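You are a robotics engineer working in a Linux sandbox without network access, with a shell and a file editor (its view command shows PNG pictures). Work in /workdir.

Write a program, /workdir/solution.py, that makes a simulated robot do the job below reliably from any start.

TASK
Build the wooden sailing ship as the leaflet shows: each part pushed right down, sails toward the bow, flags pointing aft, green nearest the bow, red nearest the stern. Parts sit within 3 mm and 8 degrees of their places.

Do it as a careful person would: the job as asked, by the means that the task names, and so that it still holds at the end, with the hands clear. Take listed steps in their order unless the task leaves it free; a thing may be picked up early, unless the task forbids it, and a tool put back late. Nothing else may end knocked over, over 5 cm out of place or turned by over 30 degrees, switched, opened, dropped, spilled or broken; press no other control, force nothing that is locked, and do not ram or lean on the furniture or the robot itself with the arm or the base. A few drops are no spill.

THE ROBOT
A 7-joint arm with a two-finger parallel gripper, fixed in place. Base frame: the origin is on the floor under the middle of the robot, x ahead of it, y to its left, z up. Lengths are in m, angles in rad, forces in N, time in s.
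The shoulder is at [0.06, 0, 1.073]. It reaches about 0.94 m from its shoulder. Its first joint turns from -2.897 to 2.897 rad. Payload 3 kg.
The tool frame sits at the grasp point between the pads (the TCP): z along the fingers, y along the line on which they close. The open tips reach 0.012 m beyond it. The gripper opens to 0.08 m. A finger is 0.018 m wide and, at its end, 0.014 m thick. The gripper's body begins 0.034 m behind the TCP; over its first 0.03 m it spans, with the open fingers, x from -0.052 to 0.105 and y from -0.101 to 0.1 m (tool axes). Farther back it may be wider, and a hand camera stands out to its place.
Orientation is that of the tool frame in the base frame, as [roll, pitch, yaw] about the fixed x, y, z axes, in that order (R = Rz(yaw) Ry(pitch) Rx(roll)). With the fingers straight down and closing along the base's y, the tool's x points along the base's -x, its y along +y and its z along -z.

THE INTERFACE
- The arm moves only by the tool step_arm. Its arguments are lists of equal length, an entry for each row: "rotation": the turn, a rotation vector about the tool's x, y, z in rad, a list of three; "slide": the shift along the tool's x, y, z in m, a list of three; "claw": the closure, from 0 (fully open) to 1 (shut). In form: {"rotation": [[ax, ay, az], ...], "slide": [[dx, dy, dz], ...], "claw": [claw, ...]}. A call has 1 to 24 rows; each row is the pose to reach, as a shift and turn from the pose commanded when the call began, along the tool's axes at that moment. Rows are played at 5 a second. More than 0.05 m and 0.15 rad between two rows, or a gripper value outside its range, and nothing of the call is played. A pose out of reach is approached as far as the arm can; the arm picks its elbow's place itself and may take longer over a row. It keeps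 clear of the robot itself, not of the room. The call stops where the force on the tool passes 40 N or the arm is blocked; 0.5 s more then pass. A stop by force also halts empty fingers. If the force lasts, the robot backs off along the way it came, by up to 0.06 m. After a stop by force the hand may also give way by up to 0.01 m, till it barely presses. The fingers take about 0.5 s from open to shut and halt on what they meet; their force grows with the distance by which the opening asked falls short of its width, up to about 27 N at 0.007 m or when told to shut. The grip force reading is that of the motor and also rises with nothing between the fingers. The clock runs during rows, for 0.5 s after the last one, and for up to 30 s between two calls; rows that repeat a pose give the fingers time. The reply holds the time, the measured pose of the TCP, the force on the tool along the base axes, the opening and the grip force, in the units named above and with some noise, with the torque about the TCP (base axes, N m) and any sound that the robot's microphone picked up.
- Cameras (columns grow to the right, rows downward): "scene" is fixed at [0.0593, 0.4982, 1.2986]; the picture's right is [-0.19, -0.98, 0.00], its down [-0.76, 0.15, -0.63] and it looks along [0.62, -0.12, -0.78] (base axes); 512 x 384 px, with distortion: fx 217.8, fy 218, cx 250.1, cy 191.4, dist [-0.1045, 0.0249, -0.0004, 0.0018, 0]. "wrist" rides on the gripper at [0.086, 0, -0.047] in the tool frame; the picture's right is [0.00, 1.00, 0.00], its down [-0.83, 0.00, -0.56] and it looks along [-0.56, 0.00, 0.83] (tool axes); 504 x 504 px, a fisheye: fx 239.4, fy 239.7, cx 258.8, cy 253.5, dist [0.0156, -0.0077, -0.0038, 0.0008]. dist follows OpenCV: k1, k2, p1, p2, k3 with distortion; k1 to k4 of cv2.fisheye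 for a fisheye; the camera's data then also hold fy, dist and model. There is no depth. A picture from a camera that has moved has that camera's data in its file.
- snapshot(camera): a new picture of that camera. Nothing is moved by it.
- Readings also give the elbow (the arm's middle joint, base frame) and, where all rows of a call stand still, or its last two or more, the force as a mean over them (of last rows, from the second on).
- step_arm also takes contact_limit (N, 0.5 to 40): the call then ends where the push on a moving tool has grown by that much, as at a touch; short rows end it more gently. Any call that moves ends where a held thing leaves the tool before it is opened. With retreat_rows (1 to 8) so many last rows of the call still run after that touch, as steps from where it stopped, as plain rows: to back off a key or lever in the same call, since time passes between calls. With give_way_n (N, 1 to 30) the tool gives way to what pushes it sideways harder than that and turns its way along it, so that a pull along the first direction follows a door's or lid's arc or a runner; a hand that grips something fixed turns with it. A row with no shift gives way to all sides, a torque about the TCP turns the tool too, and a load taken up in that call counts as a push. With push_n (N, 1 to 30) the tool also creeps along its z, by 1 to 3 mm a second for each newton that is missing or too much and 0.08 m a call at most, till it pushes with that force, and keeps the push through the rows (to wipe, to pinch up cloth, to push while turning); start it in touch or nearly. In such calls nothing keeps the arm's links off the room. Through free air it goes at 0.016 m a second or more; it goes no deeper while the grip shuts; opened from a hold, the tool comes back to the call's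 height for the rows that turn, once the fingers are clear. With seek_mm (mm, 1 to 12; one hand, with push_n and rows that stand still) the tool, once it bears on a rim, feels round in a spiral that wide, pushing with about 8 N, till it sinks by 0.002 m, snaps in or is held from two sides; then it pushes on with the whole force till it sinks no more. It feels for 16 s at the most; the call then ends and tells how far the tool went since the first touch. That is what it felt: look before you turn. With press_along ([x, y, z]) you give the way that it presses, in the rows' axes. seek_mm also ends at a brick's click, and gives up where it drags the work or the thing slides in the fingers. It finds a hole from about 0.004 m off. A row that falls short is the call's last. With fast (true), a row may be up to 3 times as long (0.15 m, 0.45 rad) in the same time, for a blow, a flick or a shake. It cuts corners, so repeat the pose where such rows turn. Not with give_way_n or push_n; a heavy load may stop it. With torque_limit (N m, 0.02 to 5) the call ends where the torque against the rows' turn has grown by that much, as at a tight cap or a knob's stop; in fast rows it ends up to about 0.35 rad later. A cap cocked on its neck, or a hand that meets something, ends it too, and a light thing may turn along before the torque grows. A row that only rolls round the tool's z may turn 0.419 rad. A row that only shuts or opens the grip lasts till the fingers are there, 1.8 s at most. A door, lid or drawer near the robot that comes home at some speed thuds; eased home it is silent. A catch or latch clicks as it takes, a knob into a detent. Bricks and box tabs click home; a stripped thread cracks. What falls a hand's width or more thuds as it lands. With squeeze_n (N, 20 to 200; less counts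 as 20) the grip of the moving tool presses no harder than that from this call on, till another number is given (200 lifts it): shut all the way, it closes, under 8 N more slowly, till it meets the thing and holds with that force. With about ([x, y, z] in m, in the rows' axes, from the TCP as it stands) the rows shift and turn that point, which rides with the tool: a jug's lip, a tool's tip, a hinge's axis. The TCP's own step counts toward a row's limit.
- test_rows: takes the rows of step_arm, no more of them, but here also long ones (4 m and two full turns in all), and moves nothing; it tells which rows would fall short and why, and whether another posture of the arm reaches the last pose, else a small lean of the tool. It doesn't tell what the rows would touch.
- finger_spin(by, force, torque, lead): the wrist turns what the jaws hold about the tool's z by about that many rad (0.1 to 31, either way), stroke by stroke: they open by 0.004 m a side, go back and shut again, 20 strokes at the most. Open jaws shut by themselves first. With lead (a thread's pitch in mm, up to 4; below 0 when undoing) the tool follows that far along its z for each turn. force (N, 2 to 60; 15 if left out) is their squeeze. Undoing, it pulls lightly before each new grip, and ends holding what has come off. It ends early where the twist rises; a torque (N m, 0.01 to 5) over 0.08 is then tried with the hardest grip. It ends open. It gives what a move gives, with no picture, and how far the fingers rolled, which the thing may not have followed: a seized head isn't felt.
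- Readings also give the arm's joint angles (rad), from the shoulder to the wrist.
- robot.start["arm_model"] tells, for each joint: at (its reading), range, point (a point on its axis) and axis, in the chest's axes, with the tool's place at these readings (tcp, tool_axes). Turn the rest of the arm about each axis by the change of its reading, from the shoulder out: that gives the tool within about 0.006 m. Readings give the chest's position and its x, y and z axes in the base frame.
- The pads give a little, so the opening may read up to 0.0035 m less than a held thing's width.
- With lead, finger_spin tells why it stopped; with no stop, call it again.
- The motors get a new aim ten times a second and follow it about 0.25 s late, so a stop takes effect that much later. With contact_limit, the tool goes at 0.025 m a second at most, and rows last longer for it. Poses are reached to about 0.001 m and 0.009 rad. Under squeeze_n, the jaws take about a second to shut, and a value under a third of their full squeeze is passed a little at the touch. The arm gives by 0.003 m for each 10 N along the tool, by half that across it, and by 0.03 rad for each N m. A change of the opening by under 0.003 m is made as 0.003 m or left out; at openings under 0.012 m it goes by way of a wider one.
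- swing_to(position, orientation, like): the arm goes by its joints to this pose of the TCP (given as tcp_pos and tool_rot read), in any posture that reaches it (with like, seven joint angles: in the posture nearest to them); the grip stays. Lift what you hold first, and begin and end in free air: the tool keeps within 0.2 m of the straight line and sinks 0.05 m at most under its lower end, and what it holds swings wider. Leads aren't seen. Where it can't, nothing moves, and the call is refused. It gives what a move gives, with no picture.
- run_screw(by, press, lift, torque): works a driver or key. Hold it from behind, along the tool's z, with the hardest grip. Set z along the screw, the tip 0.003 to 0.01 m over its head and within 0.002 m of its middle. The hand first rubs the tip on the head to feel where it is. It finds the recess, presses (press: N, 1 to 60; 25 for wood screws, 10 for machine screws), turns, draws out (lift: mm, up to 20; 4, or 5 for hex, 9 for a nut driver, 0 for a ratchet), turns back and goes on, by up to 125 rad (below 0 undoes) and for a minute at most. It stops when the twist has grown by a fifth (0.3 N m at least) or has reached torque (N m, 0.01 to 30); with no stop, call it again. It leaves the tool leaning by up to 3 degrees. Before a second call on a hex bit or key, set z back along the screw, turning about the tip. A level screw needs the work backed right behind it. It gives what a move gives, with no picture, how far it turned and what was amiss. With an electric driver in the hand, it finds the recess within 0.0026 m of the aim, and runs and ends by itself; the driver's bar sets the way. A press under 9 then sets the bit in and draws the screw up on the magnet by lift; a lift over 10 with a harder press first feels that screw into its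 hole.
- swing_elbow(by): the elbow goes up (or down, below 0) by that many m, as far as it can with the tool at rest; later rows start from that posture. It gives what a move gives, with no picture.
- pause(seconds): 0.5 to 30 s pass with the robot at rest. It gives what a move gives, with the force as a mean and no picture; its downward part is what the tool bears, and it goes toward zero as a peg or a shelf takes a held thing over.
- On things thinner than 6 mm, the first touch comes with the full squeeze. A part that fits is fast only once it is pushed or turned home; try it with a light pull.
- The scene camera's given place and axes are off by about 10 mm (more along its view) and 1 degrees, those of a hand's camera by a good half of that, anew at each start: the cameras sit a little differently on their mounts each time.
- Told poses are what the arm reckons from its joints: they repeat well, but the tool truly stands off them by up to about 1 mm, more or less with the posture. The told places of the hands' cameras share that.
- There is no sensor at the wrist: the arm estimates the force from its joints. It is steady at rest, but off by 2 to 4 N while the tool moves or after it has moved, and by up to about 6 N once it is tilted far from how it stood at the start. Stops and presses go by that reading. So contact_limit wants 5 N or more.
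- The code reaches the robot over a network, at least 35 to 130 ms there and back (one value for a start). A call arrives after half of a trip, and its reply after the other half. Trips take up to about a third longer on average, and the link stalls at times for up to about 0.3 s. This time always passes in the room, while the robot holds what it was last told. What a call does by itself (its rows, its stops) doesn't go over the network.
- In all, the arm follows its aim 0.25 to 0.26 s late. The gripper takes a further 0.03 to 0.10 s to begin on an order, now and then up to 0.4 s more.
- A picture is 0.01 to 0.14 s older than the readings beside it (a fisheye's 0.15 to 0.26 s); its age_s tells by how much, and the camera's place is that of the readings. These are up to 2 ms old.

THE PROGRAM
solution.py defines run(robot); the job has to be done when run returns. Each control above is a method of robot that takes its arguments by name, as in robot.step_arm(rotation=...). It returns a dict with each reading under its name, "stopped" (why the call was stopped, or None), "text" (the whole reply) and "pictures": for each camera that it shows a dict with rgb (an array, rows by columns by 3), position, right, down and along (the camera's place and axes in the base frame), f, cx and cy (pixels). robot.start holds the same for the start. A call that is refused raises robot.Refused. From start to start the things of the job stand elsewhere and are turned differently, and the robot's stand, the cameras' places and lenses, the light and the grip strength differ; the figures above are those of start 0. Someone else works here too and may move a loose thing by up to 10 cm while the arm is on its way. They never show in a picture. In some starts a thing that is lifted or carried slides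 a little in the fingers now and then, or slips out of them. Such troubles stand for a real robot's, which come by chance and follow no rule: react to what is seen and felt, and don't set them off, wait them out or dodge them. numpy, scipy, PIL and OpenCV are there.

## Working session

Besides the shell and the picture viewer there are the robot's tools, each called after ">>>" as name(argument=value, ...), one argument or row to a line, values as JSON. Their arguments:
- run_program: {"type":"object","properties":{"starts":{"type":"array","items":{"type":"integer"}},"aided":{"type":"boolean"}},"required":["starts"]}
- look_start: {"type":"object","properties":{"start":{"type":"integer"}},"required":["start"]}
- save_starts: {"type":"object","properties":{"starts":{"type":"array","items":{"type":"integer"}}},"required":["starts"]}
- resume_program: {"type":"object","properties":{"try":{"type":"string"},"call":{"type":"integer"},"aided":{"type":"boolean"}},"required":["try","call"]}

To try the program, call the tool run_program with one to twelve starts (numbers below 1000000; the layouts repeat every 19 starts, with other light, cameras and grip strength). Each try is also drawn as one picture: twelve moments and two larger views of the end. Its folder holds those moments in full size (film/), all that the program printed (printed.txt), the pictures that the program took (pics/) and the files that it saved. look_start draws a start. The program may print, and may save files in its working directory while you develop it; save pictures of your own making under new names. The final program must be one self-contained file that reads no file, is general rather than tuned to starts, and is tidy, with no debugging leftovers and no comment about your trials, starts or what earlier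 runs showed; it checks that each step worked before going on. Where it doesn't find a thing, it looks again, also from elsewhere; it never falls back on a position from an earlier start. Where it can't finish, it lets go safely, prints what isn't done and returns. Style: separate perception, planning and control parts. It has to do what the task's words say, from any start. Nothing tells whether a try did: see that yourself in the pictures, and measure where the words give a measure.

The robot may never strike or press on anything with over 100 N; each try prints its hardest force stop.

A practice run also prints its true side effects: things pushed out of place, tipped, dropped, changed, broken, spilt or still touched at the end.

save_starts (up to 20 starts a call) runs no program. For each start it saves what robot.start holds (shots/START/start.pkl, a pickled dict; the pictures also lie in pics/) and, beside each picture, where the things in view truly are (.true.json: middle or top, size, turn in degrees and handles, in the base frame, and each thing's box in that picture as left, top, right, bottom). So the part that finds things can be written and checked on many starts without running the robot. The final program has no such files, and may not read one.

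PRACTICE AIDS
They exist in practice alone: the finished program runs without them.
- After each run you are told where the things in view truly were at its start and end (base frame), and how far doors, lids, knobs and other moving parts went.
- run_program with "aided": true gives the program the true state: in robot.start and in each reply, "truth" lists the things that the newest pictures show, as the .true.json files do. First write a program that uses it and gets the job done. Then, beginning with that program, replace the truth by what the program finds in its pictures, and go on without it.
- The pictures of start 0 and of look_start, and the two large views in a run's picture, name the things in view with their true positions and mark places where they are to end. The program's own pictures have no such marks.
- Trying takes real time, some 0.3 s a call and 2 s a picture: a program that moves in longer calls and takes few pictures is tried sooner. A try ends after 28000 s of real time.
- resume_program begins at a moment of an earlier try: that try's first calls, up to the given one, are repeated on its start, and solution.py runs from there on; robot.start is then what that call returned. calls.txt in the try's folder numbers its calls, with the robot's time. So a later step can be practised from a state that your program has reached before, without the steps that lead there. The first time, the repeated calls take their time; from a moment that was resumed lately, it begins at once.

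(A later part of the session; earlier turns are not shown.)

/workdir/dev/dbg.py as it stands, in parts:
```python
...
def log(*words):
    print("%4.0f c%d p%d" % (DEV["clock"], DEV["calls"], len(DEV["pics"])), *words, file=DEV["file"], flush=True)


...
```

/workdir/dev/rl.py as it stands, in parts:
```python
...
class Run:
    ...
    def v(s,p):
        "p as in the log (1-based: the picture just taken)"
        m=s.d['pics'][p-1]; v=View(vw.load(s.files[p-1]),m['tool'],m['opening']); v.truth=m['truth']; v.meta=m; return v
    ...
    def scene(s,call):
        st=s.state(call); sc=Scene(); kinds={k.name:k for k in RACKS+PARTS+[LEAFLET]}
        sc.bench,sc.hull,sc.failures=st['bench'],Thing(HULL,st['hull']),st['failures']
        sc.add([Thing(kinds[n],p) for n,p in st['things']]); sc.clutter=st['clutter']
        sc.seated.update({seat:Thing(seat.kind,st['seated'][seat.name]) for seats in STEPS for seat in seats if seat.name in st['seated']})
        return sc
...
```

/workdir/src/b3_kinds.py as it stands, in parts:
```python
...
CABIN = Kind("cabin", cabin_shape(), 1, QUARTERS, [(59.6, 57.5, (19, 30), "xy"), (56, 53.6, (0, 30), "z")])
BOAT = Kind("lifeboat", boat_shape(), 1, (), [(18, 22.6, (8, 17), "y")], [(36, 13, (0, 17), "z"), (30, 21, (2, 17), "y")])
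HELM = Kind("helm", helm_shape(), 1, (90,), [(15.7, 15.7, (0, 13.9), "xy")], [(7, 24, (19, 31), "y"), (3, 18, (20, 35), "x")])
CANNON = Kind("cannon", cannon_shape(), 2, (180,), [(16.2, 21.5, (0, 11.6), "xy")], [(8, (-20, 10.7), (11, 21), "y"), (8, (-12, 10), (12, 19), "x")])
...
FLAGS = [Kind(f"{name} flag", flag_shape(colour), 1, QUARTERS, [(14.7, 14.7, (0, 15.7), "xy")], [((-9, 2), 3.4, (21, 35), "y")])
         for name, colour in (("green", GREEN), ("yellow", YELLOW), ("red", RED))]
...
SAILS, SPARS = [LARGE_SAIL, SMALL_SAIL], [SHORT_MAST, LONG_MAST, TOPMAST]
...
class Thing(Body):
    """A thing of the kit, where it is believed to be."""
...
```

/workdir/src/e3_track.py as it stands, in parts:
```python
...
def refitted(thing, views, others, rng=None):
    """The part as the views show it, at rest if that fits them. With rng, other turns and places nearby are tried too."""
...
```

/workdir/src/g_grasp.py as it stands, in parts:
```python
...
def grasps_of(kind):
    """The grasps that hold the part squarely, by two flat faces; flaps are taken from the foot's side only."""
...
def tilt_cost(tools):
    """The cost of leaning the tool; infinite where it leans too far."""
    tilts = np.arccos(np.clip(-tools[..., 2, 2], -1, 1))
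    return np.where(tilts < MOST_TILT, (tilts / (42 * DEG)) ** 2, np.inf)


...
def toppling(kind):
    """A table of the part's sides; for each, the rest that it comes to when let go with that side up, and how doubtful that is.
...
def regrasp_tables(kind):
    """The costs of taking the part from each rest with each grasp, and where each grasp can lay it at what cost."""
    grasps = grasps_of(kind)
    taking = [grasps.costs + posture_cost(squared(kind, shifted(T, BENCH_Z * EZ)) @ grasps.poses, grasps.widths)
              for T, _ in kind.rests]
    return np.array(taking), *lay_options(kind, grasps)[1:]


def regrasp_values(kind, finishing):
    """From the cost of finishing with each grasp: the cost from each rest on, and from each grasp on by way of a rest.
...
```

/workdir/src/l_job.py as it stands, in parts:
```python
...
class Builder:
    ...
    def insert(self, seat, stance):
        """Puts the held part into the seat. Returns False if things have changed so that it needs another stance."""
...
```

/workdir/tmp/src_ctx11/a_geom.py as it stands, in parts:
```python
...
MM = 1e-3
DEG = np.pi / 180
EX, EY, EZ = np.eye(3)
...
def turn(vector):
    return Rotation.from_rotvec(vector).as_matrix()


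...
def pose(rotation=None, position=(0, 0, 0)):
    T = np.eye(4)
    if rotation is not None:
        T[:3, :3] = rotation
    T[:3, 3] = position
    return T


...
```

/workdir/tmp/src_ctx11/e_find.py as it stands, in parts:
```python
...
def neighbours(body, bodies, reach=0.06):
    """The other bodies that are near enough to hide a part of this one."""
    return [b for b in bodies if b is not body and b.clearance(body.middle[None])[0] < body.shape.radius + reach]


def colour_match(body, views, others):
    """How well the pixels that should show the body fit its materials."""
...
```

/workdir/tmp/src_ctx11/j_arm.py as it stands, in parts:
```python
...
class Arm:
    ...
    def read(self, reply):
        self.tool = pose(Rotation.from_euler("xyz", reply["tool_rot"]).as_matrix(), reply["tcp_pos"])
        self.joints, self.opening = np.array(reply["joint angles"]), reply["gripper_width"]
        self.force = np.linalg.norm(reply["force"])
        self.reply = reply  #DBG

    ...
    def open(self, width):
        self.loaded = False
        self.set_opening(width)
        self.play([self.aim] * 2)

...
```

```bash
cd /workdir && cat src/d_fit.py && sed -n 1,400p src/e_find.py | grep -n "def \|class " && grep -n "def mast_shape" -A14 src/b2_parts.py && grep -n "def topmast_shape" -A10 src/b2_parts.py && grep -n "def boat_shape" -A16 src/b2_parts.py
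```

```text
# =============================================================================
# Perception: fitting shapes to the edges in pictures
# =============================================================================

def visible_edges(view, body, others):
    """Points and tangents, in the body's frame, of the edges that the view should show."""
    shape, eye = body.shape, view.camera[:3, 3]
    own_eye = apply(inverse(body.pose), eye)
    rays = unit(own_eye - shape.edge_points)
    left, right = np.sum(shape.edge_left * rays, 1), np.sum(shape.edge_right * rays, 1)
    keep = np.flatnonzero(((left > 0) != (right > 0)) | (shape.edge_sharp & (np.minimum(left, right) > 0.25)))
    outward = unit(shape.edge_left[keep] + shape.edge_right[keep])
    lifted = shape.edge_points[keep] + 0.3 * MM * rays[keep] + 0.02 * MM * outward
    keep = keep[~shape.hides(own_eye, lifted, -0.05 * MM)]
    keep = keep[view.shows(apply(body.pose, shape.edge_points[keep]))]
    for other in others:
        if other is not body and len(keep):
            keep = keep[~other.hides(eye, apply(body.pose, shape.edge_points[keep]), 0.5 * MM)]
    return shape.edge_points[keep], shape.edge_tangents[keep]


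class EdgeMatch:
    """Model edge points in one view, each with the picture's edges that lie across it within reach pixels."""

    def __init__(self, view, body, others, reach, edges=visible_edges):
        self.view, self.body = view, body
        self.points, self.tangents = edges(view, body, others)
        start = view.project(apply(body.pose, self.points))
        along = view.project(apply(body.pose, self.points + MM * self.tangents)) - start
        lengths = np.linalg.norm(along, axis=1)
        along = unit(along)
        self.across = along[:, ::-1] * (1, -1)
        self.origin = np.sum(start * self.across, 1)
        steps = np.arange(-reach - 1.0, reach + 1.1, 0.5)
        line = start[:, None] + steps[:, None] * self.across[:, None]
        profile = sum(sample(view.smooth, line + k * along[:, None]) for k in (-0.9, 0, 0.9)) / 3
        slope = np.linalg.norm(profile[:, 2:] - profile[:, :-2], axis=2)
        shade = np.linalg.norm(profile[:, 2:] + profile[:, :-2], axis=2).mean(1, keepdims=True) / 2
        before, here, after = slope[:, :-2], slope[:, 1:-1], slope[:, 2:]
        peak = (here > before) & (here >= after)
        self.places = steps[2:-2] + 0.25 * np.where(peak, (after - before) / (2 * here - before - after + 1e-6), 0)
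        contrast = here / (0.06 * shade + 3.0)
        self.strength = peak * contrast ** 4 / (1 + contrast ** 4) * contrast ** 0.3
        self.weight = np.minimum(lengths * body.shape.spacing / MM / 3, 1)

    def terms(self, tolerance):
        """World points, pixels per metre of their motion, offsets to the matched edges, and weights."""
        world = apply(self.body.pose, self.points)
        pixels = self.view.project(world[:, None] + 0.1 * MM * np.eye(4)[:, 1:])
        across = np.sum(pixels * self.across[:, None], 2)
        offsets = self.places + (self.origin - across[:, 0])[:, None]
        merit = self.strength / (1 + (offsets / tolerance) ** 2) ** 2
        best = np.arange(len(world)), merit.argmax(1)
        return world, (across[:, 1:] - across[:, :1]) / (0.1 * MM), offsets[best], np.minimum(merit[best], 1) * self.weight

    def support(self):
        """How much of the model's outline the picture confirms, and how much was in view."""
        return self.terms(1.2)[3].sum(), self.weight.sum()


def twist_jacobian(world, gradient, pivot):
    return np.concatenate([gradient, np.cross(world - pivot, gradient)], 1)


def fit(body, views, others, reaches, spread, frame=None, edges=visible_edges):
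    """Moves the body onto its edges in the views and returns the share of its outline that is confirmed.

    spread tells how far the pose may be off: three shifts and three turns in the frame, by default at the body's middle.
    """
    first, frame = body.pose, pose(None, body.middle) if frame is None else frame
    basis = np.kron(np.eye(2), frame[:3, :3])
    stiffness = basis @ np.diag(1 / np.square(spread)) @ basis.T
    drift = np.zeros(6)
    for reach in reaches:
        matches = [EdgeMatch(view, body, others, reach, edges) for view in views]
        for tolerance in (reach, 0.7 * reach, 0.5 * reach):
            world, gradient, offset, weight = (np.concatenate(x) for x in zip(*[m.terms(tolerance) for m in matches]))
            J = twist_jacobian(world, gradient, frame[:3, 3] + drift[:3])
            drift += np.linalg.solve((J.T * weight) @ J + stiffness, (J.T * weight) @ offset - stiffness @ drift)
            body.pose = nudged(first, drift, frame[:3, 3])
    confirmed, seen = np.sum([m.support() for m in matches], 0)
    return confirmed / (seen + 3)


def calibrate(hull, views, others=()):
    """Finds how the camera truly sits on the hand, from views of the hull that differ in turn and tilt."""
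    damping = np.diag(1 / np.square([0.02] * 3 + [0.05] * 3 + [0.01] * 3 + [0.02] * 3))
    standing = np.diag(1 / np.square([np.inf, np.inf, 0.1 * MM, 0.01 * DEG, 0.01 * DEG] + [np.inf] * 7))
    for reach in (9, 7, 5, 4, 3, 2, 2):
        matches = [EdgeMatch(view, hull, others, reach) for view in views]
        for tolerance in (reach, 0.7 * reach, 0.5 * reach):
            amiss = np.r_[0, 0, hull.pose[2, 3] - BENCH_Z, np.cross(EZ, hull.pose[:3, 2]), np.zeros(6)]
            normal, rhs = damping + standing, -standing @ amiss
            for match in matches:
                world, gradient, offset, weight = match.terms(tolerance)
                camera = match.view.camera
                by_mount = -twist_jacobian(apply(inverse(camera), world), gradient @ camera[:3, :3], 0)
                J = np.concatenate([twist_jacobian(world, gradient, hull.pose[:3, 3]), by_mount], 1)
                normal += (J.T * weight) @ J
                rhs += (J.T * weight) @ offset
            step = np.linalg.solve(normal, rhs)
            hull.pose = nudged(hull.pose, step[:6])
            View.mount_error = View.mount_error @ pose(turn(step[9:]), step[6:9])
    confirmed, seen = np.sum([m.support() for m in matches], 0)
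    return confirmed / seen


5:class Volume:
13:    def __init__(self, bench, low, high, views, screens):
26:    def fill(self, cells, sights):
47:    def cells_with(self, material, least):
51:    def look_up(self, poses, points, materials):
64:    def erase(self, body, margin=CELL):
73:def probes(shape, count):
86:def likeness(volume, shape, poses, count):
95:def by_tilt(rests):
103:def scatter(volume, kind, rests, rng, tries, loosely):
126:def propose(volume, kind, rests, rng, count, loosely):
144:def distinct(shape, poses, scores, count):
159:def nearest_views(views, point, count):
164:def neighbours(body, bodies, reach=0.06):
169:def colour_match(body, views, others):
185:def settle(thing, views, others, reaches=(5, 3, 2), spread=(4 * MM,) * 3 + (0.15,) * 3, frame=None):
195:def best_variant(thing, views, others, rng=None, shakes=0):
208:def overlap(a, b):
215:def fits_in(thing, others):
226:def slot_pose(place, angle):
230:def slot_candidates(things, kinds):
239:def upright(T):
244:def find_things(volume, wanted, views, known, rng):
248:    def refined(thing, least):
258:    def take(thing, least):
266:    def choose(candidates, least):
274:    def lacking(kinds):
277:    def search(kinds, least, loosely):
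59:def mast_shape(length):
60-    collar = length - 26
61-    return Shape([peg(0, 0, (5.7, 8, 8), (0, 2, 14.5), TEAK), rod((0, 0, 14.5), (0, 0, 17), 7.6, DARK),
62-                  rod((0, 0, 17), (0, 0, collar - 4), 5.9, TEAK), rod((0, 0, collar - 4), (0, 0, collar), 7.6, DARK),
63-                  stud(0, 0, collar, length)])
64-
65-
66-def topmast_shape():
67-    return Shape([rod((0, 0, 0), (0, 0, 17.9), 13.6, DARK, sides=16), rod((0, 0, 17.9), (0, 0, 58), 5.4, TEAK),
68-                  rod((0, 0, 58), (0, 0, 62), 7.4, DARK), stud(0, 0, 62, 87)])
69-
70-
71-def sail_shape(yard, head, foot, drop):
72-    def cloth(down, across):
73-        belly = (1 - across ** 2) * (20 * down - 16.8 * down ** 2)
66:def topmast_shape():
67-    return Shape([rod((0, 0, 0), (0, 0, 17.9), 13.6, DARK, sides=16), rod((0, 0, 17.9), (0, 0, 58), 5.4, TEAK),
68-                  rod((0, 0, 58), (0, 0, 62), 7.4, DARK), stud(0, 0, 62, 87)])
69-
70-
71-def sail_shape(yard, head, foot, drop):
72-    def cloth(down, across):
73-        belly = (1 - across ** 2) * (20 * down - 16.8 * down ** 2)
74-        return 12.1 + 11.5 * down - 5.9 * down ** 2 + belly, across * (head + down * (foot - head)), 6 - down * (6 + drop)
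75-
76-    solids = [box((-16.9, 7.9), 17.8, (0, 12), TEAK), hole(0, 8.8, 12), hole(0, 8.8, 0),
39:def boat_shape():
40-    rim = np.array(mirrored([(-29.3, 0), (-20.7, 8.5), (-9, 11.3), (9, 11.3), (20.7, 8.5), (29.3, 0)], 17))
41-    well = rim * (0.84, 0.72, 1)
42-    thwarts = [box((x - 2.1, x + 2.1), 15.4, (17, 17.4), PINE, mark=True) for x in (-11, 0, 11)]
43-    return Shape([Solid([rim * (0.8, 0.58, 0), rim - 1.5 * EZ, rim * (0.98, 0.95, 1)], TEAK),
44-                  Solid([well - 0.05 * EZ, well + 0.05 * EZ], GREY, mark=True, outlined=False), *thwarts])
45-
46-
47-def helm_shape():
48-    spokes = 9.5 * np.exp(1j * np.arange(9) * np.pi / 4)
49-    wheel = [rod((0, a.real, 25.4 + a.imag), (0, b.real, 25.4 + b.imag), 1.2, YELLOW, sides=4, outlined=False)
50-             for a, b in [*itertools.pairwise(spokes), *zip(1.26 * spokes[:4], 1.26 * spokes[4:8])]]
51-    rim = [(0, 10.5 * np.sin(a), 25.4 + 10.5 * np.cos(a)) for a in np.linspace(-2.4, 2.4, 13)]
52-    return Shape([box(15.7, 15.7, (0, 13.9), DARK), *wheel], MM, [rim])
53-
54-
55-def cannon_shape():
```

```bash
cd /workdir && sed -n 95,291p src/e_find.py
```

```text
def by_tilt(rests):
    """The rests in groups that are tilted alike."""
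    groups = collections.defaultdict(list)
    for T, margin in rests:
        groups[round(T[2, 2], 1)].append((T, margin))
    return groups.values()


def scatter(volume, kind, rests, rng, tries, loosely):
    """Random poses that put the kind's most telling material on cells that show it: in these rests, or loosely so."""
    shape = kind.shape
    material = max(set(shape.skin_materials) - {GREY}, key=lambda m: (m > DARK or m == CLOTH, np.sum(shape.skin_materials == m)))
    cells = volume.cells_with(material, 0.4)
    if not len(cells):
        return np.eye(4)[None]
    odds = np.array([margin * (len(rests) if T[2, 2] > 0.99 else 1) + 0.03 for T, margin in rests])
    poses = rng.choice([T for T, _ in rests], tries, p=odds / odds.sum())
    if loosely:
        poses[:, :3] = turn(rng.normal(0, (0.15, 0.4, 0), (tries, 3))) @ poses[:, :3]
    poses[:, :3] = turn(np.outer(rng.uniform(0, 2 * np.pi, tries), EZ)) @ poses[:, :3]
    anchors = rng.choice(shape.skin_points[shape.skin_materials == material], tries)
    anchors = (poses[:, :3, :3] @ anchors[..., None])[..., 0] + poses[:, :3, 3]
    cells = cells[np.argsort(cells[:, 2])]
    first, last = (np.searchsorted(cells[:, 2], BENCH_Z + anchors[:, 2] + z) for z in (-4 * MM, 0.09 if loosely else 4 * MM))
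    chosen = cells[np.minimum(first + (rng.random(tries) ** 2 * (last - first)).astype(int), len(cells) - 1)]
    poses[:, :3, 3] += chosen - anchors
    if not loosely:
        poses[:, 2, 3] += BENCH_Z + anchors[:, 2] - chosen[:, 2]
    return poses


def propose(volume, kind, rests, rng, count, loosely):
    """The likeliest poses of a kind, bred from random ones."""
    shape = kind.shape
    poses = scatter(volume, kind, rests, rng, 60000 if len(rests) == len(kind.rests) else 15000, loosely)
    scores = likeness(volume, shape, poses, 30)
    play = 1.0 if loosely else 0.0
    for keep, brood, step in ((40, 25, 6), (20, 25, 5), (10, 30, 4), (6, 40, 3), (4, 40, 2), (2, 60, 1.2)):
        poses = np.repeat(poses[distinct(shape, poses, scores, keep * count)], brood, 0)
        twists = rng.normal(size=(len(poses), 6)) * (1, 1, play, play, play, 1) * step * MM * np.repeat([1, 1.5 / shape.radius], 3)
        twists *= rng.random(twists.shape) < 0.6
        twists[::brood] = 0
        middles = poses[:, :3, :3] @ shape.middle + poses[:, :3, 3]
        poses[:, :3, :3] = turn(twists[:, 3:]) @ poses[:, :3, :3]
        poses[:, :3, 3] = middles + twists[:, :3] - poses[:, :3, :3] @ shape.middle
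        scores = likeness(volume, shape, poses, 80 if step > 3 else 200)
    return [poses[k] for k in distinct(shape, poses, scores, count) if scores[k] > 0.12]


def distinct(shape, poses, scores, count):
    """The indices of the best poses: no two alike, and only a few at any one place."""
    order = np.argsort(-scores)[:4000]
    middles = (poses[order, :3, :3] @ shape.middle + poses[order, :3, 3]).T.astype(np.float32)
    turns = poses[order, :3, :3].reshape(-1, 9).astype(np.float32)
    merit, chosen = scores[order] + 1e-6, []
    while len(chosen) < count and merit.any():
        best = merit.argmax()
        chosen.append(order[best])
        apart = np.sqrt(np.square(middles - middles[:, best, None]).sum(0))
        merit[apart < max(15 * MM, 0.6 * shape.radius)] *= 0.3 ** (1 / count ** 0.9)
        merit[(apart < 6 * MM) & (turns @ turns[best] > 2.85)] = 0
    return chosen


def nearest_views(views, point, count):
    showing = [view for view in views if view.mask[view.index(point)]]
    return sorted(showing, key=lambda view: np.linalg.norm(view.eye - point))[:count]


def neighbours(body, bodies, reach=0.06):
    """The other bodies that are near enough to hide a part of this one."""
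    return [b for b in bodies if b is not body and b.clearance(body.middle[None])[0] < body.shape.radius + reach]


def colour_match(body, views, others):
    """How well the pixels that should show the body fit its materials."""
    shape = body.shape
    picks = np.flatnonzero(shape.skin_materials != GREY)[:250]
    points, normals = apply(body.pose, shape.skin_points[picks]), shape.skin_normals[picks] @ body.pose[:3, :3].T
    matched = shown = 0
    for view in views:
        facing = np.sum(normals * unit(view.eye - points), 1)
        seen = np.flatnonzero((facing > 0.2) & view.shows(points))
        for screen in (body, *others):
            seen = seen[~screen.hides(view.eye, points[seen] + 0.3 * MM * normals[seen])]
        matched += facing[seen] @ view.materials[(*view.index(points[seen]), shape.skin_materials[picks[seen]])] / 255
        shown += facing[seen].sum()
    return matched / (shown + 5)


def settle(thing, views, others, reaches=(5, 3, 2), spread=(4 * MM,) * 3 + (0.15,) * 3, frame=None):
    """Fits the thing to the views and rates the result."""
    others = neighbours(thing, others)
    if thing.kind.slots is not None:
        thing.pose, spread = upright(thing.pose), np.multiply(spread, (1, 1, 0.01, 0.001, 0.001, 1))
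    support = fit(thing, views, others, reaches, spread, frame) if views else 0
    thing.merit = support * np.sqrt(colour_match(thing, views, others))
    return thing


def best_variant(thing, views, others, rng=None, shakes=0):
    """The best fit among the turns in which the thing looks much the same and some random starts around it."""
    others = [other for other in others if other is not thing]
    variants = [Thing(thing.kind, thing.pose @ pose(turn(EZ * angle * DEG))) for angle in (0, *thing.kind.alike)]
    best = max((settle(variant, views, others) for variant in variants), key=lambda t: t.merit)
    for _ in range(shakes):
        levers = np.sqrt(np.sum(best.shape.size ** 2) - best.shape.size ** 2) / 2
        twist = np.r_[rng.normal(0, 2.5 * MM, 3), best.pose[:3, :3] @ rng.normal(0, np.minimum(4 * MM / levers, 0.3))]
        shaken = settle(Thing(thing.kind, nudged(best.pose, twist, best.middle)), views, others)
        best = max(best, shaken, key=lambda t: t.merit)
    return best


def overlap(a, b):
    """The larger share of either body's skin that lies inside the other or on it."""
    if np.linalg.norm(a.middle - b.middle) > a.shape.radius + b.shape.radius:
        return 0.0
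    return max(np.mean(x.clearance(apply(y.pose, y.shape.skin_points[:300])) < 0.5 * MM) for x, y in ((a, b), (b, a)))


def fits_in(thing, others):
    """Whether the thing rests on something and sinks into nothing, apart from a rack's slot."""
    height = thing.lowest - BENCH_Z
    if height < -8 * MM:
        return False
    if height > 10 * MM and thing.kind not in SAILS:
        if all(other.kind is LEAFLET or other.clearance(thing.skin[:300]).min() > 6 * MM for other in others):
            return False
    return all(overlap(thing, other) < (0.3 if thing.kind.holds(other.kind) or other.kind.holds(thing.kind) else 0.12) for other in others)


def slot_pose(place, angle):
    return pose(turn(EZ * angle * DEG), np.multiply(place, MM))


def slot_candidates(things, kinds):
    """Parts that may sit in the slots of these things, and racks in whose slots these things may sit."""
    parts = [Thing(kind, rack.pose @ slot_pose(place, angle)) for rack in things
             for kind, place in rack.kind.slots or () if kind in kinds for angle in (0, *rack.kind.alike)]
    racks = [Thing(rack, part.pose @ inverse(slot_pose(place, 0))) for part in things for rack in kinds
             for kind, place in rack.slots or () if kind is part.kind and part.pose[2, 2] > 0.98]
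    return parts + [Thing(rack.kind, upright(rack.pose)) for rack in racks if abs(rack.pose[2, 3] - BENCH_Z) < 8 * MM]


def upright(T):
    """The pose, set straight on the bench."""
    return pose(turn(EZ * heading(T[:3, 0])), (*T[:2, 3], BENCH_Z))


def find_things(volume, wanted, views, known, rng):
    """Looks for as many things of each kind as wanted tells, beside the known ones; the plainest are taken first."""
    found, doubtful, missing = [], [], collections.Counter(wanted)

    def refined(thing, least):
        shakes = 0 if thing.merit > 0.65 else 2 if thing.merit < least - 0.15 else 5
        close = nearest_views(views, thing.middle, 6)
        thing = best_variant(thing, close, known + found, rng, shakes)
        sibling = SIBLINGS.get(thing.kind)
        if sibling and thing.merit > least - 0.1:
            other = best_variant(Thing(sibling, thing.pose), close, known + found, rng, 2)
            return max(thing, other, key=lambda t: t.merit + 2 * t.shape.radius - (not fits_in(t, known + found)))
        return thing

    def take(thing, least):
        if thing.merit <= least:
            doubtful.append(thing)
        elif missing[thing.kind] and fits_in(thing, known + found):
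            found.append(thing)
            missing[thing.kind] -= 1
            volume.erase(thing)

    def choose(candidates, least):
        candidates = [t for t in candidates if fits_in(t, known + found)]
        for thing in candidates:
            settle(thing, nearest_views(views, thing.middle, 5), known + found, (6, 4, 2))
        for thing in sorted(candidates, key=lambda t: -t.merit - t.shape.radius):
            if missing[thing.kind] and thing.merit > 0.3 and fits_in(thing, known + found):
                take(refined(thing, least), least)

    def lacking(kinds):
        return [kind for kind in kinds if missing[kind]]

    def search(kinds, least, loosely):
        choose([Thing(kind, at) for kind in lacking(kinds)
                for at in propose(volume, kind, kind.rests, rng, 2 + 2 * missing[kind], loosely)], least)

    for least, loosely in ((0.6, False), (0.55, True), (0.5, False), (0.48, True), (0.46, True)):
        choose(slot_candidates(known + found, lacking(RACKS)), least - 0.07)
        search(RACKS + [CABIN], least - 0.07, False)
        choose(slot_candidates(known + found, lacking(PARTS)), least - 0.07)
        search(SAILS, least, True)
        search([kind for kind in PARTS if kind not in SAILS], least, loosely)
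    choose([Thing(kind, at) for kind in lacking(PARTS) for rests in by_tilt(kind.rests)
            for at in propose(volume, kind, rests, rng, 2 + missing[kind], False)], 0.46)
    for thing in sorted(doubtful, key=lambda t: -t.merit):
        take(thing, 0.42)
    return found
```

```bash
cd /workdir && cat src/e3_track.py && cat dev/common.py && grep -n "long mast" runs/029_start214/log.txt | head -12 && grep -n "short mast" runs/029_start216/log.txt | sed -n 4,14p
```

```text
# =============================================================================
# Perception: keeping track of things that are known
# =============================================================================

def share_in_view(body, view, others):
    points = body.skin[:80]
    shown = view.shows(points)
    for other in others:
        shown &= ~other.hides(view.eye, points)
    return shown.mean()


def at_rest(thing):
    """The nearest pose in which the part can stay on the bench or in a rack, or None if there is none near."""
    slots = {place[2] for rack in RACKS for kind, place in rack.slots if kind is thing.kind}
    rests = [T for T, _ in thing.kind.rests] + [pose(None, EZ * height * MM) for height in slots]
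    poses = [at_rest_about(thing.pose, rest, thing.kind.centre) for rest in rests]
    misfits = [max(apart / (5 * MM), angle / (9 * DEG)) for apart, angle in (gap(at, thing.pose) for at in poses)]
    return poses[np.argmin(misfits)] if min(misfits) < 1 else None


def refitted(thing, views, others, rng=None):
    """The part as the views show it, at rest if that fits them. With rng, other turns and places nearby are tried too."""
    others = [other for other in others if other is not thing]
    best = settle(Thing(thing.kind, thing.pose), views, others, spread=(3 * MM,) * 3 + (0.08,) * 3)
    if rng:
        variant = best_variant(thing, views, others, rng, 2 if best.merit > 0.55 else 12)
        best = variant if variant.merit > best.merit + 0.03 else best
    if (rest := at_rest(best)) is not None:
        resting = settle(Thing(thing.kind, rest), views, others, (3, 2), (2 * MM, 2 * MM, 0.5 * MM, 0.003, 0.003, 0.1))
        best = resting if resting.merit > best.merit - 0.05 else best
    return best


class Hold:
    """A part between the pads; at is its pose in the tool's frame.

    One picture hardly tells how far away a part is. Its outline is therefore traced while its pose is known,
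    and later pictures are only compared with that.
    """

    def __init__(self, thing, open_view, shut_view, others):
        self.kind, self.at, self.merits = thing.kind, inverse(open_view.tool) @ thing.pose, []
        near_side = unit(apply(inverse(thing.pose), open_view.eye) * (1, 1, 0))
        self.stripe = (7 * near_side + np.outer(np.arange(8, 36, 0.25), EZ)) * MM
        self.swings, self.first_shading = lying_spar(thing.kind, thing.pose), self.shading(self.at, open_view)
        self.trace(open_view)
        self.at = inverse(shut_view.tool) @ thing.pose
        self.pinch(shut_view, others)

    @property
    def grasp(self):
        return Grasps([inverse(self.at)], [self.opening + 0.5 * MM], [0.0])

    @property
    def square(self):
        """Whether the part is known to lie flat between the pads."""
        return self.sure and any(gap(at, self.at)[1] < 4 * DEG for at in self.pinched(self.kind.pinches))

    def body(self, tool=np.eye(4)):
        return Thing(self.kind, tool @ self.at)

    def pinched(self, pinches):
        """The poses that the part takes if the pads come to lie flat on one of the pinches."""
        for block, axis in blocks(pinches):
            side, middle = self.at[:3, axis] * np.sign(self.at[1, axis]), block.mean(1)
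            if side[1] > 0.6 and abs(np.ptp(block[axis]) - self.opening - MM) < 2 * MM:
                flat = nudged(self.at, np.r_[0, 0, 0, turn_vector(aligning(side, EY))], apply(self.at, middle))
                yield shifted(flat, -EY * apply(flat, middle))

    def trace(self, view):
        body = self.body(view.tool)
        match = EdgeMatch(view, body, [], 2)
        world, gradient, offset, weight = match.terms(1.2)
        plain = weight > 0.4 * match.weight
        world += gradient * (offset / np.sum(gradient ** 2, 1))[:, None]
        self.points, self.tangents = apply(inverse(body.pose), world[plain]), match.tangents[plain]

    def traced_edges(self, view, body, _):
        shown = view.shows(apply(body.pose, self.points))
        return self.points[shown], self.tangents[shown]

    def tracked(self, at, view, spread, frame, reaches=(3, 2)):
        """The part with its traced outline fitted to the view, beginning at this pose between the pads."""
        thing = Thing(self.kind, view.tool @ at)
        thing.merit = fit(thing, [view], [], reaches, spread, view.tool @ frame, self.traced_edges)
        return thing

    def shading(self, at, view):
        """How the brightness changes along the near side of a spar's foot, with the spar at this pose between the pads."""
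        return unit(np.diff(np.log(sample(view.smooth, view.project(apply(view.tool @ at, self.stripe))).sum(-1).ravel() + 10)))

    def swung(self, at, view):
        """The pose turned about the grip as the view shows it, for a spar that was taken lying: it swings at any touch."""
        poses = [pose(turn(EY * angle * DEG)) @ at for angle in sorted(np.arange(-8, 8.1, 0.25), key=abs)]
        likeness = [self.shading(at, view) @ self.first_shading for at in poses] if self.swings else [0]
        best = np.argmax(likeness)
        if best > 2: log("  swung %.2f %.2f" % (likeness[0], likeness[best]), show(poses[best] @ inverse(at)), off_truth(Thing(self.kind, view.tool @ poses[best])))  #DBG
        return poses[best] if likeness[best] > 0.6 else at

    def pinch(self, view, others):
        """Finds how the part came to lie as the fingers shut."""
        self.opening = view.opening
        flat = list(self.pinched(self.kind.pinches))
        seen = [self.tracked(self.swung(at, view), view, (0.7 * MM, 0.5 * MM, 0.7 * MM, 0.003, 0.02, 0.003), np.eye(4))
                for at in flat if gap(at, self.at)[1] < 8 * DEG]
        if not seen or seen[0].merit < 0.45:
            seen = [settle(Thing(self.kind, view.tool @ at), [view], others, spread=(MM, MM, MM, 0.05, 0.05, 0.1), frame=view.tool)
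                    for at in (*flat, *self.pinched(self.kind.ends), self.at)]
        best = max(seen, key=lambda thing: thing.merit)
        log("  pinch %.2f open %.1f" % (best.merit, self.opening / MM), len(seen), show(inverse(view.tool) @ best.pose @ inverse(self.at)))  #DBG
        self.at, self.sure = inverse(view.tool) @ best.pose, best.merit > 0.45
        self.trace(view)

    def follow(self, view):
        """Looks whether the part has slid or turned between the pads."""
        down = unit(-view.tool[2, :3] * (1, 0, 1))
        frame, spread = pose(aligning(EZ, down)), (0.5 * MM, 0.1 * MM, 3 * MM, 0.001, 0.1, 0.001)
        stayed = self.tracked(self.at, view, (1e-6,) * 6, frame, (2,))
        slid = self.tracked(self.at, view, spread, frame)
        if slid.merit < 0.7:
            step = 3 * MM / (self.kind.shape.radius + np.linalg.norm(self.body().middle))
            starts = [nudged(self.at, np.r_[down * way * MM, EY * angle], np.zeros(3))
                      for way in range(-6, 13, 3) for angle in np.r_[-np.arange(step, 0.4, step), np.arange(0, 0.4, step)]]
            tried = sorted((self.tracked(at, view, spread, frame, (4,)) for at in starts), key=lambda thing: -thing.merit)
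            tried = [self.tracked(inverse(view.tool) @ thing.pose, view, spread, frame) for thing in tried[:4]]
            slid = max(slid, *tried, key=lambda thing: thing.merit - 8 * gap(thing.pose, stayed.pose)[0] - 0.3 * gap(thing.pose, stayed.pose)[1])
        if slid.merit > max(1.3 * stayed.merit, 0.3) + 0.1:
            log("  SLID %.2f %.2f" % (stayed.merit, slid.merit), show(inverse(view.tool) @ slid.pose @ inverse(self.at)), off_truth(slid))  #DBG
            self.at = inverse(view.tool) @ slid.pose
        self.at = self.swung(self.at, view)
        self.merits.append(max(stayed.merit, slid.merit))
import pickle,glob,sys,time,json
sys.path.insert(0,'/workdir/dev')
for f in ['a_geom','b_shape','b2_parts','b3_kinds','c_cam','d_fit','e_find','e2_room','e3_track','f_kin','g_grasp','h_plan','i_moves']:
    if glob.glob(f'/workdir/src/{f}.py'): exec(compile(open(f'/workdir/src/{f}.py').read(),f'/workdir/src/{f}.py','exec'))
import view as vw
CAM=pose(Rotation.from_matrix(np.array([[0,1,0],[-0.8275,0,-0.5615],[-0.5615,0,0.8275]]).T).as_matrix(),(0.086,0,-0.047))
def loadv(run,start):
    d=pickle.load(open(f'/workdir/runs/{run:03d}_start{start}/views.pkl','rb')); out=[]
    for x in d['views']:
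        v=View(x['pic'],x['tool'],x['opening']); v.tag=x['tag']; v.truth=x.get('truth'); v.joints=x['joints']; out.append(v)
    return out
def loadp(run):
    out=[]
    for p in vw.pics(run)[1:]:
        v=View(p,None,0.08); v.tool=v.told@inverse(CAM); out.append(v)
    return out
def truths(V):
    seen={}
    for v in V:
        for t in v.truth or []: seen[(t['name'],tuple(t['centre']))]=t
    return list(seen.values())
def ortho(v,T,w,h,res):
    a,b=np.meshgrid((np.arange(int(w/res))+.5)*res-w/2,h/2-(np.arange(int(h/res))+.5)*res)
    uv=v.project(apply(T,np.stack([a,b,0*a],-1))).astype(np.float32)
    return cv2.remap(v.rgb,uv,None,cv2.INTER_CUBIC)
def crop(v,c,size,n,pts=(),up=EZ):
    """pinhole crop looking at c; pts: list of (points,color)"""
    e=v.camera[:3,3]; a=unit(c-e); r=unit(np.cross(a,up if abs(a@up)<0.995 else v.camera[:3,1])); u=np.cross(r,a)
    im=vw.bright(ortho(v,pose(np.array([r,u,-a]).T,c),size,size,size/n*0.9999)).copy(); D=np.linalg.norm(c-e)
    for P,col in pts:
        Q=P-e; k=D/(Q@a)*n/size
        for x,y in zip(Q@r*k+n/2-.5,-(Q@u)*k+n/2-.5):
            if abs(x)<1e4 and abs(y)<1e4: cv2.circle(im,(int(x*16),int(y*16)),12,col,-1,cv2.LINE_AA,4)
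    return im
def overlay(v,bodies,c,size,n,col=(0,0,255)):
    return crop(v,c,size,n,[(apply(b.pose,visible_edges(v,b,bodies)[0]),col) for b in bodies])
def shape_fit(make,par,free,items,reaches=(4,3,2,2,1.5),mount=False,spread=None,lam=1.0):
    """items: list of [pose, views, others]; refines par[free] and poses"""
    for reach in reaches:
        sh=make(par); D=[]
        for k in free:
            p2=dict(par); p2[k]+=1e-3; s2=make(p2)
            D.append((s2.edge_points-sh.edge_points)/1e-3 if s2.edge_points.shape==sh.edge_points.shape else 0*sh.edge_points)
        D=np.array(D).reshape(len(free),-1,3) if free else np.zeros((0,len(sh.edge_points),3)); tree=cKDTree(sh.edge_points); n=len(free)+6*len(items)+6
        sp=spread if spread is not None else [.01]*3+[.2]*3
        A=np.diag([lam]*len(free)+list(1/np.square(sp))*len(items)+([1e4]*3+[1e3]*3 if mount else [1e16]*6)); b=np.zeros(n); st=[0,0,0]
        bodies=[Body(sh,it[0]) for it in items]
        for i,(B,it) in enumerate(zip(bodies,items)):
            for v in it[1]:
                m=EdgeMatch(v,B,it[2],reach)
                if not len(m.points): continue
                w,g,o,wt=m.terms(reach*0.6); idx=tree.query(m.points)[1]
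                J=np.zeros((len(w),n)); J[:,:len(free)]=np.einsum('knc,nc->nk',D[:,idx],g@B.pose[:3,:3])
                J[:,len(free)+6*i:len(free)+6*i+6]=twist_jacobian(w,g,B.middle); cam=v.camera
                J[:,-6:]=-twist_jacobian(apply(inverse(cam),w),g@cam[:3,:3],0)
                A+=(J.T*wt)@J; b+=(J.T*wt)@o; st[0]+=(wt*o*o).sum(); st[1]+=wt.sum(); st[2]+=m.weight.sum()
        x=np.linalg.solve(A,b)
        for k,d in zip(free,x): par[k]+=d
        for i,(B,it) in enumerate(zip(bodies,items)): it[0]=nudged(B.pose,x[len(free)+6*i:len(free)+6*i+6],B.middle)
        View.mount_error=View.mount_error@pose(turn(x[-3:]),x[-6:-3])
    sd=np.sqrt(np.diag(np.linalg.inv(A)))
    print('rms %.2f support %.2f'%(np.sqrt(st[0]/st[1]),st[1]/st[2]),' '.join('%s=%.2f(%.2f)'%(k,par[k],s) for k,s in zip(free,sd)))
def show(T): return str((T[:3,3]*1e3).round(2))+' '+str((Rotation.from_matrix(T[:3,:3]).as_euler('xyz')/DEG).round(2))
def tagged(V,t): return [v for v in V if v.tag==t]
def grid(im,T0,res,step=0.01,w=None):
    h,w=im.shape[:2]; im=im.copy()
    for k in range(-60,61):
        x=int(w/2+(k*step-T0[0])/res); y=int(h/2-(k*step-T0[1])/res)
        if 0<=x<w: cv2.line(im,(x,0),(x,h),(0,0,255) if k else (255,0,0),1); cv2.putText(im,str(int(round(k*step*1000))),(x+2,10),0,0.35,(0,0,0))
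        if 0<=y<h: cv2.line(im,(0,y),(w,y),(0,0,255) if k else (255,0,0),1); cv2.putText(im,str(int(round(k*step*1000))),(2,y-2),0,0.35,(0,0,0))
    return im
def og(v,T,c,w,h,res,step=0.01):
    im=vw.bright(ortho(v,T@pose(None,(*c,0)),w,h,res)); return cv2.addWeighted(im,0.75,grid(im,c,res,step),0.25,0)
def upright_at(x,y,yaw,z=0.74): return pose(turn(EZ*yaw*DEG),(x,y,z))
XZ=pose(np.array([EX,EZ,-EY]).T); YZ=pose(np.array([EY,EZ,EX]).T)
33: 206 c144 p55 MOVE long mast@145,811 -> long mast in the middle direct 0.3 w8 tilt 9
39: 232 c161 p61 DROP long mast [185.6 751.5 1001.6|-151.3 -81.4 -15.7]
45: 249 c176 p67 found ['long mast a-179 r86@173,695'] lacking []
68: 349 c240 p87 MOVE long mast a-179 r86@173,695 -> long mast in the middle  12.5 w28 tilt 15
75: 421 c269 p96   laid long mast a-89 r75@145,495 0.68 [1.1 0.6 -1.1|-0.1 0.2 15.0] T(9 5 -0) y0 t90/90
77: 421 c269 p96 MOVE long mast a0 r89@145,495 -> long mast in the middle direct 3.6 w8 tilt 45
118: 523 c357 p114   laid long mast a-89 r14@147,492 0.69 [3.2 -0.2 -0.5|0.6 0.9 75.0] T(9 5 1) y-0 t90/90
120: 523 c357 p114 MOVE long mast a-89 r0@147,492 -> long mast in the middle direct 4.6 w8 tilt 45
134: 580 c395 p125   laid long mast a-90 r3@144,492 0.60 [1.3 -2.0 0.9|0.7 -0.1 -4.0] T(13 8 -1) y2 t90/90
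136: 580 c395 p125 MOVE long mast a-90 r0@144,492 -> long mast in the middle direct 4.6 w8 tilt 45
148: 642 c435 p137   laid long mast a-89 r14@147,493 0.75 [0.3 -3.8 -1.8|-0.0 0.1 -15.0] T(9 6 0) y-0 t90/90
150: 642 c435 p137 MOVE long mast a-89 r0@147,493 -> long mast in the middle direct 6.6 w8 tilt 45
57: 280 c202 p77 MOVE short mast@316,728 -> short mast at the stern direct 0.2 w8 tilt 0
63: 299 c218 p83 DROP short mast [387.3 637.4 934.5|153.4 -87.1 -12.6]
68: 313 c232 p89 found ['short mast a-89 r0@423,683'] lacking []
70: 313 c232 p89 MOVE short mast a-89 r0@423,683 -> short mast at the stern  13.8 w23 tilt 0
73: 346 c236 p91 MOVE short mast a-89 r0@423,684 -> short mast at the stern  13.8 w23 tilt 0
82: 415 c264 p100   laid short mast a-89 r14@333,396 0.54 [0.3 3.9 -1.0|0.1 0.1 -15.0] T(-0 11 0) y-180 t90/90
84: 415 c264 p100 MOVE short mast a-89 r0@333,396 -> short mast at the stern direct 4.1 w8 tilt 45
130: 561 c379 p124   laid short mast a-89 r-14@334,396 0.64 [0.5 2.5 -0.1|-0.2 0.0 15.0] T(-0 10 0) y180 t90/90
132: 561 c379 p124 MOVE short mast a-89 r0@334,396 -> short mast at the stern direct 6.1 w8 tilt 45
161: 654 c449 p140   laid short mast a-90 r14@341,397 0.61 [0.3 -4.3 -1.6|0.2 0.0 -15.0] T(-0 11 0) y180 t90/90
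163: 654 c449 p140 MOVE short mast a-90 r0@341,397 -> short mast at the stern direct 7.1 w8 tilt 45
```

```bash
cd /workdir && cat > tmp/r9.py <<'E'
import sys,re; sys.path.insert(0,'/workdir/dev')
from rl import *
def flipped(t):
    L=t.shape.size[2]
    return Thing(t.kind,t.pose@pose(turn(EY*np.pi),EZ*(L-12*MM)))
for run,start in [(29,s) for s in (209,210,211,213,214,215,216)]:
    r=Run(run,start); lines=open(r.dir+'/log.txt').read().split('\n'); n=0
    for i,l in enumerate(lines):
        m=re.match(r'\s*\d+ c(\d+) p(\d+) MOVE (short|long) mast a',l)
        if not m: continue
        n+=1
        if n>4: break
        c,p=int(m[1]),int(m[2]); sc=r.scene(c)
        ts=[t for t in sc.loose if t.kind.name.startswith(m[3]) and t.kind in SPARS and abs(t.pose[2,2])<0.7]
        if not ts: continue
        t=ts[0]; views=[r.v(p+1),r.v(p+2)]
        oth=[o for o in sc.things if o is not t]
        tr=[x for v in views for x in v.truth if t.kind.name in x['name'] and np.linalg.norm(t.middle-x['centre'])<0.03]
        a=refitted(t,views,oth,np.random.default_rng(0)); b=refitted(flipped(a),views,oth,np.random.default_rng(0))
        d=lambda q: '%.0f'%(np.linalg.norm(q.middle-tr[0]['centre'])/MM) if tr else '?'
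        print(start,c,'%.2f (%s) flipped %.2f (%s)'%(a.merit,d(a),b.merit,d(b)),'colour %.2f %.2f'%(colour_match(a,views,neighbours(a,oth)),colour_match(b,views,neighbours(b,oth))),flush=True)
E
OMP_NUM_THREADS=1 python tmp/r9.py
```

```text
209 262 0.58 (1) flipped 0.47 (12) colour 0.88 0.89
209 288 0.61 (1) flipped 0.56 (11) colour 0.86 0.91
209 327 0.67 (1) flipped 0.59 (11) colour 0.88 0.85
209 354 0.60 (1) flipped 0.49 (10) colour 0.88 0.87
210 203 0.81 (?) flipped 0.65 (?) colour 0.93 0.86
210 237 0.78 (?) flipped 0.61 (?) colour 0.92 0.84
210 393 0.76 (?) flipped 0.63 (?) colour 0.91 0.84
211 570 0.58 (?) flipped 0.60 (?) colour 0.81 0.84
211 675 0.66 (?) flipped 0.57 (?) colour 0.88 0.82
211 681 0.67 (?) flipped 0.57 (?) colour 0.88 0.84
211 713 0.70 (2) flipped 0.58 (9) colour 0.89 0.86
213 263 0.74 (1) flipped 0.63 (11) colour 0.91 0.87
213 292 0.75 (1) flipped 0.64 (11) colour 0.92 0.87
213 296 0.75 (1) flipped 0.63 (11) colour 0.91 0.86
213 323 0.77 (0) flipped 0.66 (11) colour 0.92 0.88
214 240 0.67 (11) flipped 0.74 (1) colour 0.87 0.93
214 269 0.62 (11) flipped 0.75 (1) colour 0.86 0.90
214 357 0.65 (11) flipped 0.78 (1) colour 0.84 0.91
214 395 0.64 (11) flipped 0.79 (1) colour 0.82 0.91
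215 342 0.72 (1) flipped 0.60 (10) colour 0.88 0.82
216 232 0.47 (10) flipped 0.55 (1) colour 0.81 0.92
216 236 0.47 (10) flipped 0.57 (2) colour 0.82 0.94
216 264 0.58 (11) flipped 0.71 (1) colour 0.80 0.92
216 379 0.58 (11) flipped 0.72 (1) colour 0.79 0.88
```

```bash
cd /workdir && cat > tmp/r10.py <<'E'
import sys; sys.path.insert(0,'/workdir/dev')
from common import *
for kind in (BOAT,HELM,CANNON,FLAGS[0],CABIN):
    print(kind.name,kind.centre.round(4))
    taking,rests,laying=regrasp_tables(kind)
    fr,_=regrasp_values(kind,tilt_cost(grasps_of(kind).poses))
    for k,(T,m) in enumerate(kind.rests): print('  ',k,T[2,:3].round(2),'margin %.0f'%(m/DEG),'take %.1f'%taking[k].min(),'from %.1f'%fr[k])
table,out,doubt=toppling(BOAT)
for a in range(0,181,10):
    up=np.array([0,np.sin(a*DEG),np.cos(a*DEG)]); n=table.query(up)[1]; print(a,out[n],'%.2f'%doubt[n])
E
OMP_NUM_THREADS=1 python tmp/r10.py; cat dev/t_drop.py
```

```text
lifeboat [ 0.0001 -0.      0.01  ]
   0 [-0.    0.96  0.29] margin 40 take inf from 21.1
   1 [0. 0. 1.] margin 33 take 0.1 from 0.1
   2 [-0.   -0.96  0.29] margin 40 take inf from 21.1
   3 [-0. -0. -1.] margin 57 take 0.5 from inf
helm [-0.      0.      0.0146]
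   0 [-0.    0.99  0.17] margin 23 take 0.1 from 2.2
   1 [-0.   -0.99  0.17] margin 23 take 0.1 from 2.2
   2 [0.53 0.85 0.  ] margin 9 take inf from 21.2
   3 [ 0.96  0.   -0.27] margin 20 take 0.1 from 7.7
   4 [ 0.53 -0.85  0.  ] margin 9 take inf from 21.2
   5 [-0.53  0.85  0.  ] margin 9 take inf from 21.2
   6 [-0.96  0.   -0.27] margin 20 take 0.1 from 7.7
   7 [-0.53 -0.85  0.  ] margin 9 take inf from 21.2
   8 [0. 0. 1.] margin 28 take 0.2 from 0.2
   9 [-0. -0. -1.] margin 2 take 0.1 from 7.8
cannon [ 0.     -0.0015  0.0095]
   0 [-0.    0.83  0.55] margin 12 take 0.1 from 1.0
   1 [ 0.85  0.   -0.53] margin 18 take 0.4 from 7.0
   2 [-0.42  0.84  0.36] margin 1 take 0.7 from 2.6
   3 [ 0.03 -1.   -0.04] margin 16 take 0.1 from 2.6
   4 [-0.85  0.   -0.53] margin 18 take 0.4 from 6.9
   5 [ 0.81 -0.02 -0.59] margin 21 take 0.4 from 7.1
   6 [0.42 0.84 0.36] margin 1 take 0.7 from 2.6
   7 [-0.81 -0.02 -0.59] margin 21 take 0.4 from 7.0
   8 [0. 0. 1.] margin 40 take 0.3 from 0.3
   9 [1. 0. 0.] margin 14 take 0.4 from 2.8
   10 [-1.  0.  0.] margin 14 take 0.4 from 2.8
green flag [-0.0023  0.      0.0142]
   0 [-0.   -0.96 -0.27] margin 4 take 0.1 from 6.2
   1 [-0.    0.96 -0.27] margin 4 take 0.1 from 6.3
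   2 [ 0.31  0.   -0.95] margin 3 take 0.1 from 7.6
   3 [-0.96  0.   -0.27] margin 7 take 0.1 from 6.4
   4 [0. 0. 1.] margin 19 take 0.1 from 0.1
   5 [-0. -1.  0.] margin 12 take 0.2 from 2.8
   6 [-1.  0.  0.] margin 9 take 0.2 from 2.9
   7 [0.81 0.   0.59] margin 24 take 0.1 from 1.0
   8 [0. 1. 0.] margin 12 take 0.2 from 2.8
cabin [0.0002 0.0001 0.0162]
   0 [0.   1.   0.07] margin 27 take 0.2 from 2.2
   1 [1.   0.   0.07] margin 26 take 0.2 from 2.2
   2 [-1.    0.    0.07] margin 26 take 0.1 from 2.2
   3 [-0.   -1.    0.07] margin 27 take 0.2 from 2.2
   4 [0. 0. 1.] margin 59 take 0.1 from 0.1
   5 [ 0.2   0.   -0.98] margin 26 take 0.1 from 7.6
0 1 0.02
10 1 0.02
20 1 0.02
30 1 1.28
40 0 1.26
50 0 0.02
60 0 0.02
70 0 0.02
80 0 0.02
90 0 0.02
100 0 0.02
110 0 0.02
120 0 1.87
130 3 1.88
140 3 0.02
150 3 0.02
160 3 0.02
170 3 0.02
180 3 0.02
"t_drop.py SEED N KINDS: plans for parts that have fallen at random on their way"
import sys,re; sys.path.insert(0,'/workdir/dev')
from rl import *
RUNS=[(27,s) for s in (171,176,177,179,182,184,185,189)]+[(26,s) for s in (153,154,155,156,164,167,169)]
def desc(f):
    a, r = np.degrees(np.arctan2(-f.pose[2, 0], f.pose[2, 2])), np.degrees(np.arcsin(np.clip(f.pose[2, 1], -1, 1)))
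    return f.kind.name + ("" if abs(a) + abs(r) < 8 else " a%d r%d" % (a, r)) + "@%.0f,%.0f" % tuple(f.middle[:2] * 1e3)
def case(seed,kinds):
    rng=np.random.default_rng(seed); run,st=RUNS[rng.integers(len(RUNS))]; r=Run(run,st); kind=kinds[seed%len(kinds)]
    M=[(int(m[1]),m[2],float(m[3]),float(m[4])) for l in open(r.dir+'/log.txt') for m in [re.match(r' *\d+ c(\d+) p\d+ MOVE (.*)@(-?\d+),(-?\d+) -> .* direct',l)] if m and m[2].startswith(kind.name)]
    c,_,x,y=M[rng.integers(len(M))]; sc=r.scene(c); th=min((t for t in sc.loose if t.kind is kind),key=lambda t:np.hypot(t.middle[0]-x/1e3,t.middle[1]-y/1e3))
    seats=next(filter(None,([s for s in ss if s not in sc.seated] for ss in STEPS)))
    sc.remove(th); first=th.middle
    while True:
        w=np.array([m for _,m in kind.rests])**2*np.array([abs(T[2,2])<.95 or kind not in SPARS for T,_ in kind.rests]); T=kind.rests[rng.choice(len(w),p=w/w.sum())][0]
        xy=(first+rng.uniform(0,1)*(sc.hull.middle-first))[:2]+rng.normal(0,.04,2)
        new=Thing(kind,squared(kind,pose(turn(EZ*rng.uniform(0,7)),(*xy,BENCH_Z))@T))
        if apply(inverse(sc.bench),new.middle)[1]>.03 and all(o.clearance(new.skin).min()>MM for o in sc.things): break
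    for o in [o for o in sc.loose if any(o.kind is s.kind for s in seats)]: sc.remove(o)
    sc.add([new]); return r,sc,new,[s for s in seats if s.kind is kind][:1]
if __name__=='__main__':
  kinds=eval(sys.argv[3]); seeds=eval(sys.argv[1]) if ',' in sys.argv[1] else range(int(sys.argv[1]),int(sys.argv[1])+int(sys.argv[2]))
  for seed in seeds:
    r,sc,new,seats=case(seed,kinds); t=time.time(); pl=Planner(Kinematics(r.d['start']),sc); mv=pl.move_toward(seats)
    print(seed,r.dir[-3:],desc(new),'hull %.0f'%(sc.hull.clearance(new.skin).min()*1e3),'->',('%.1f %s w%.0f c%.1f'%(mv.cost,'' if mv.thing is new else desc(mv.thing),mv.stance.width*1e3,sc.caution)) if mv.thing else 'NONE','%.0fs'%(time.time()-t),flush=True)
```

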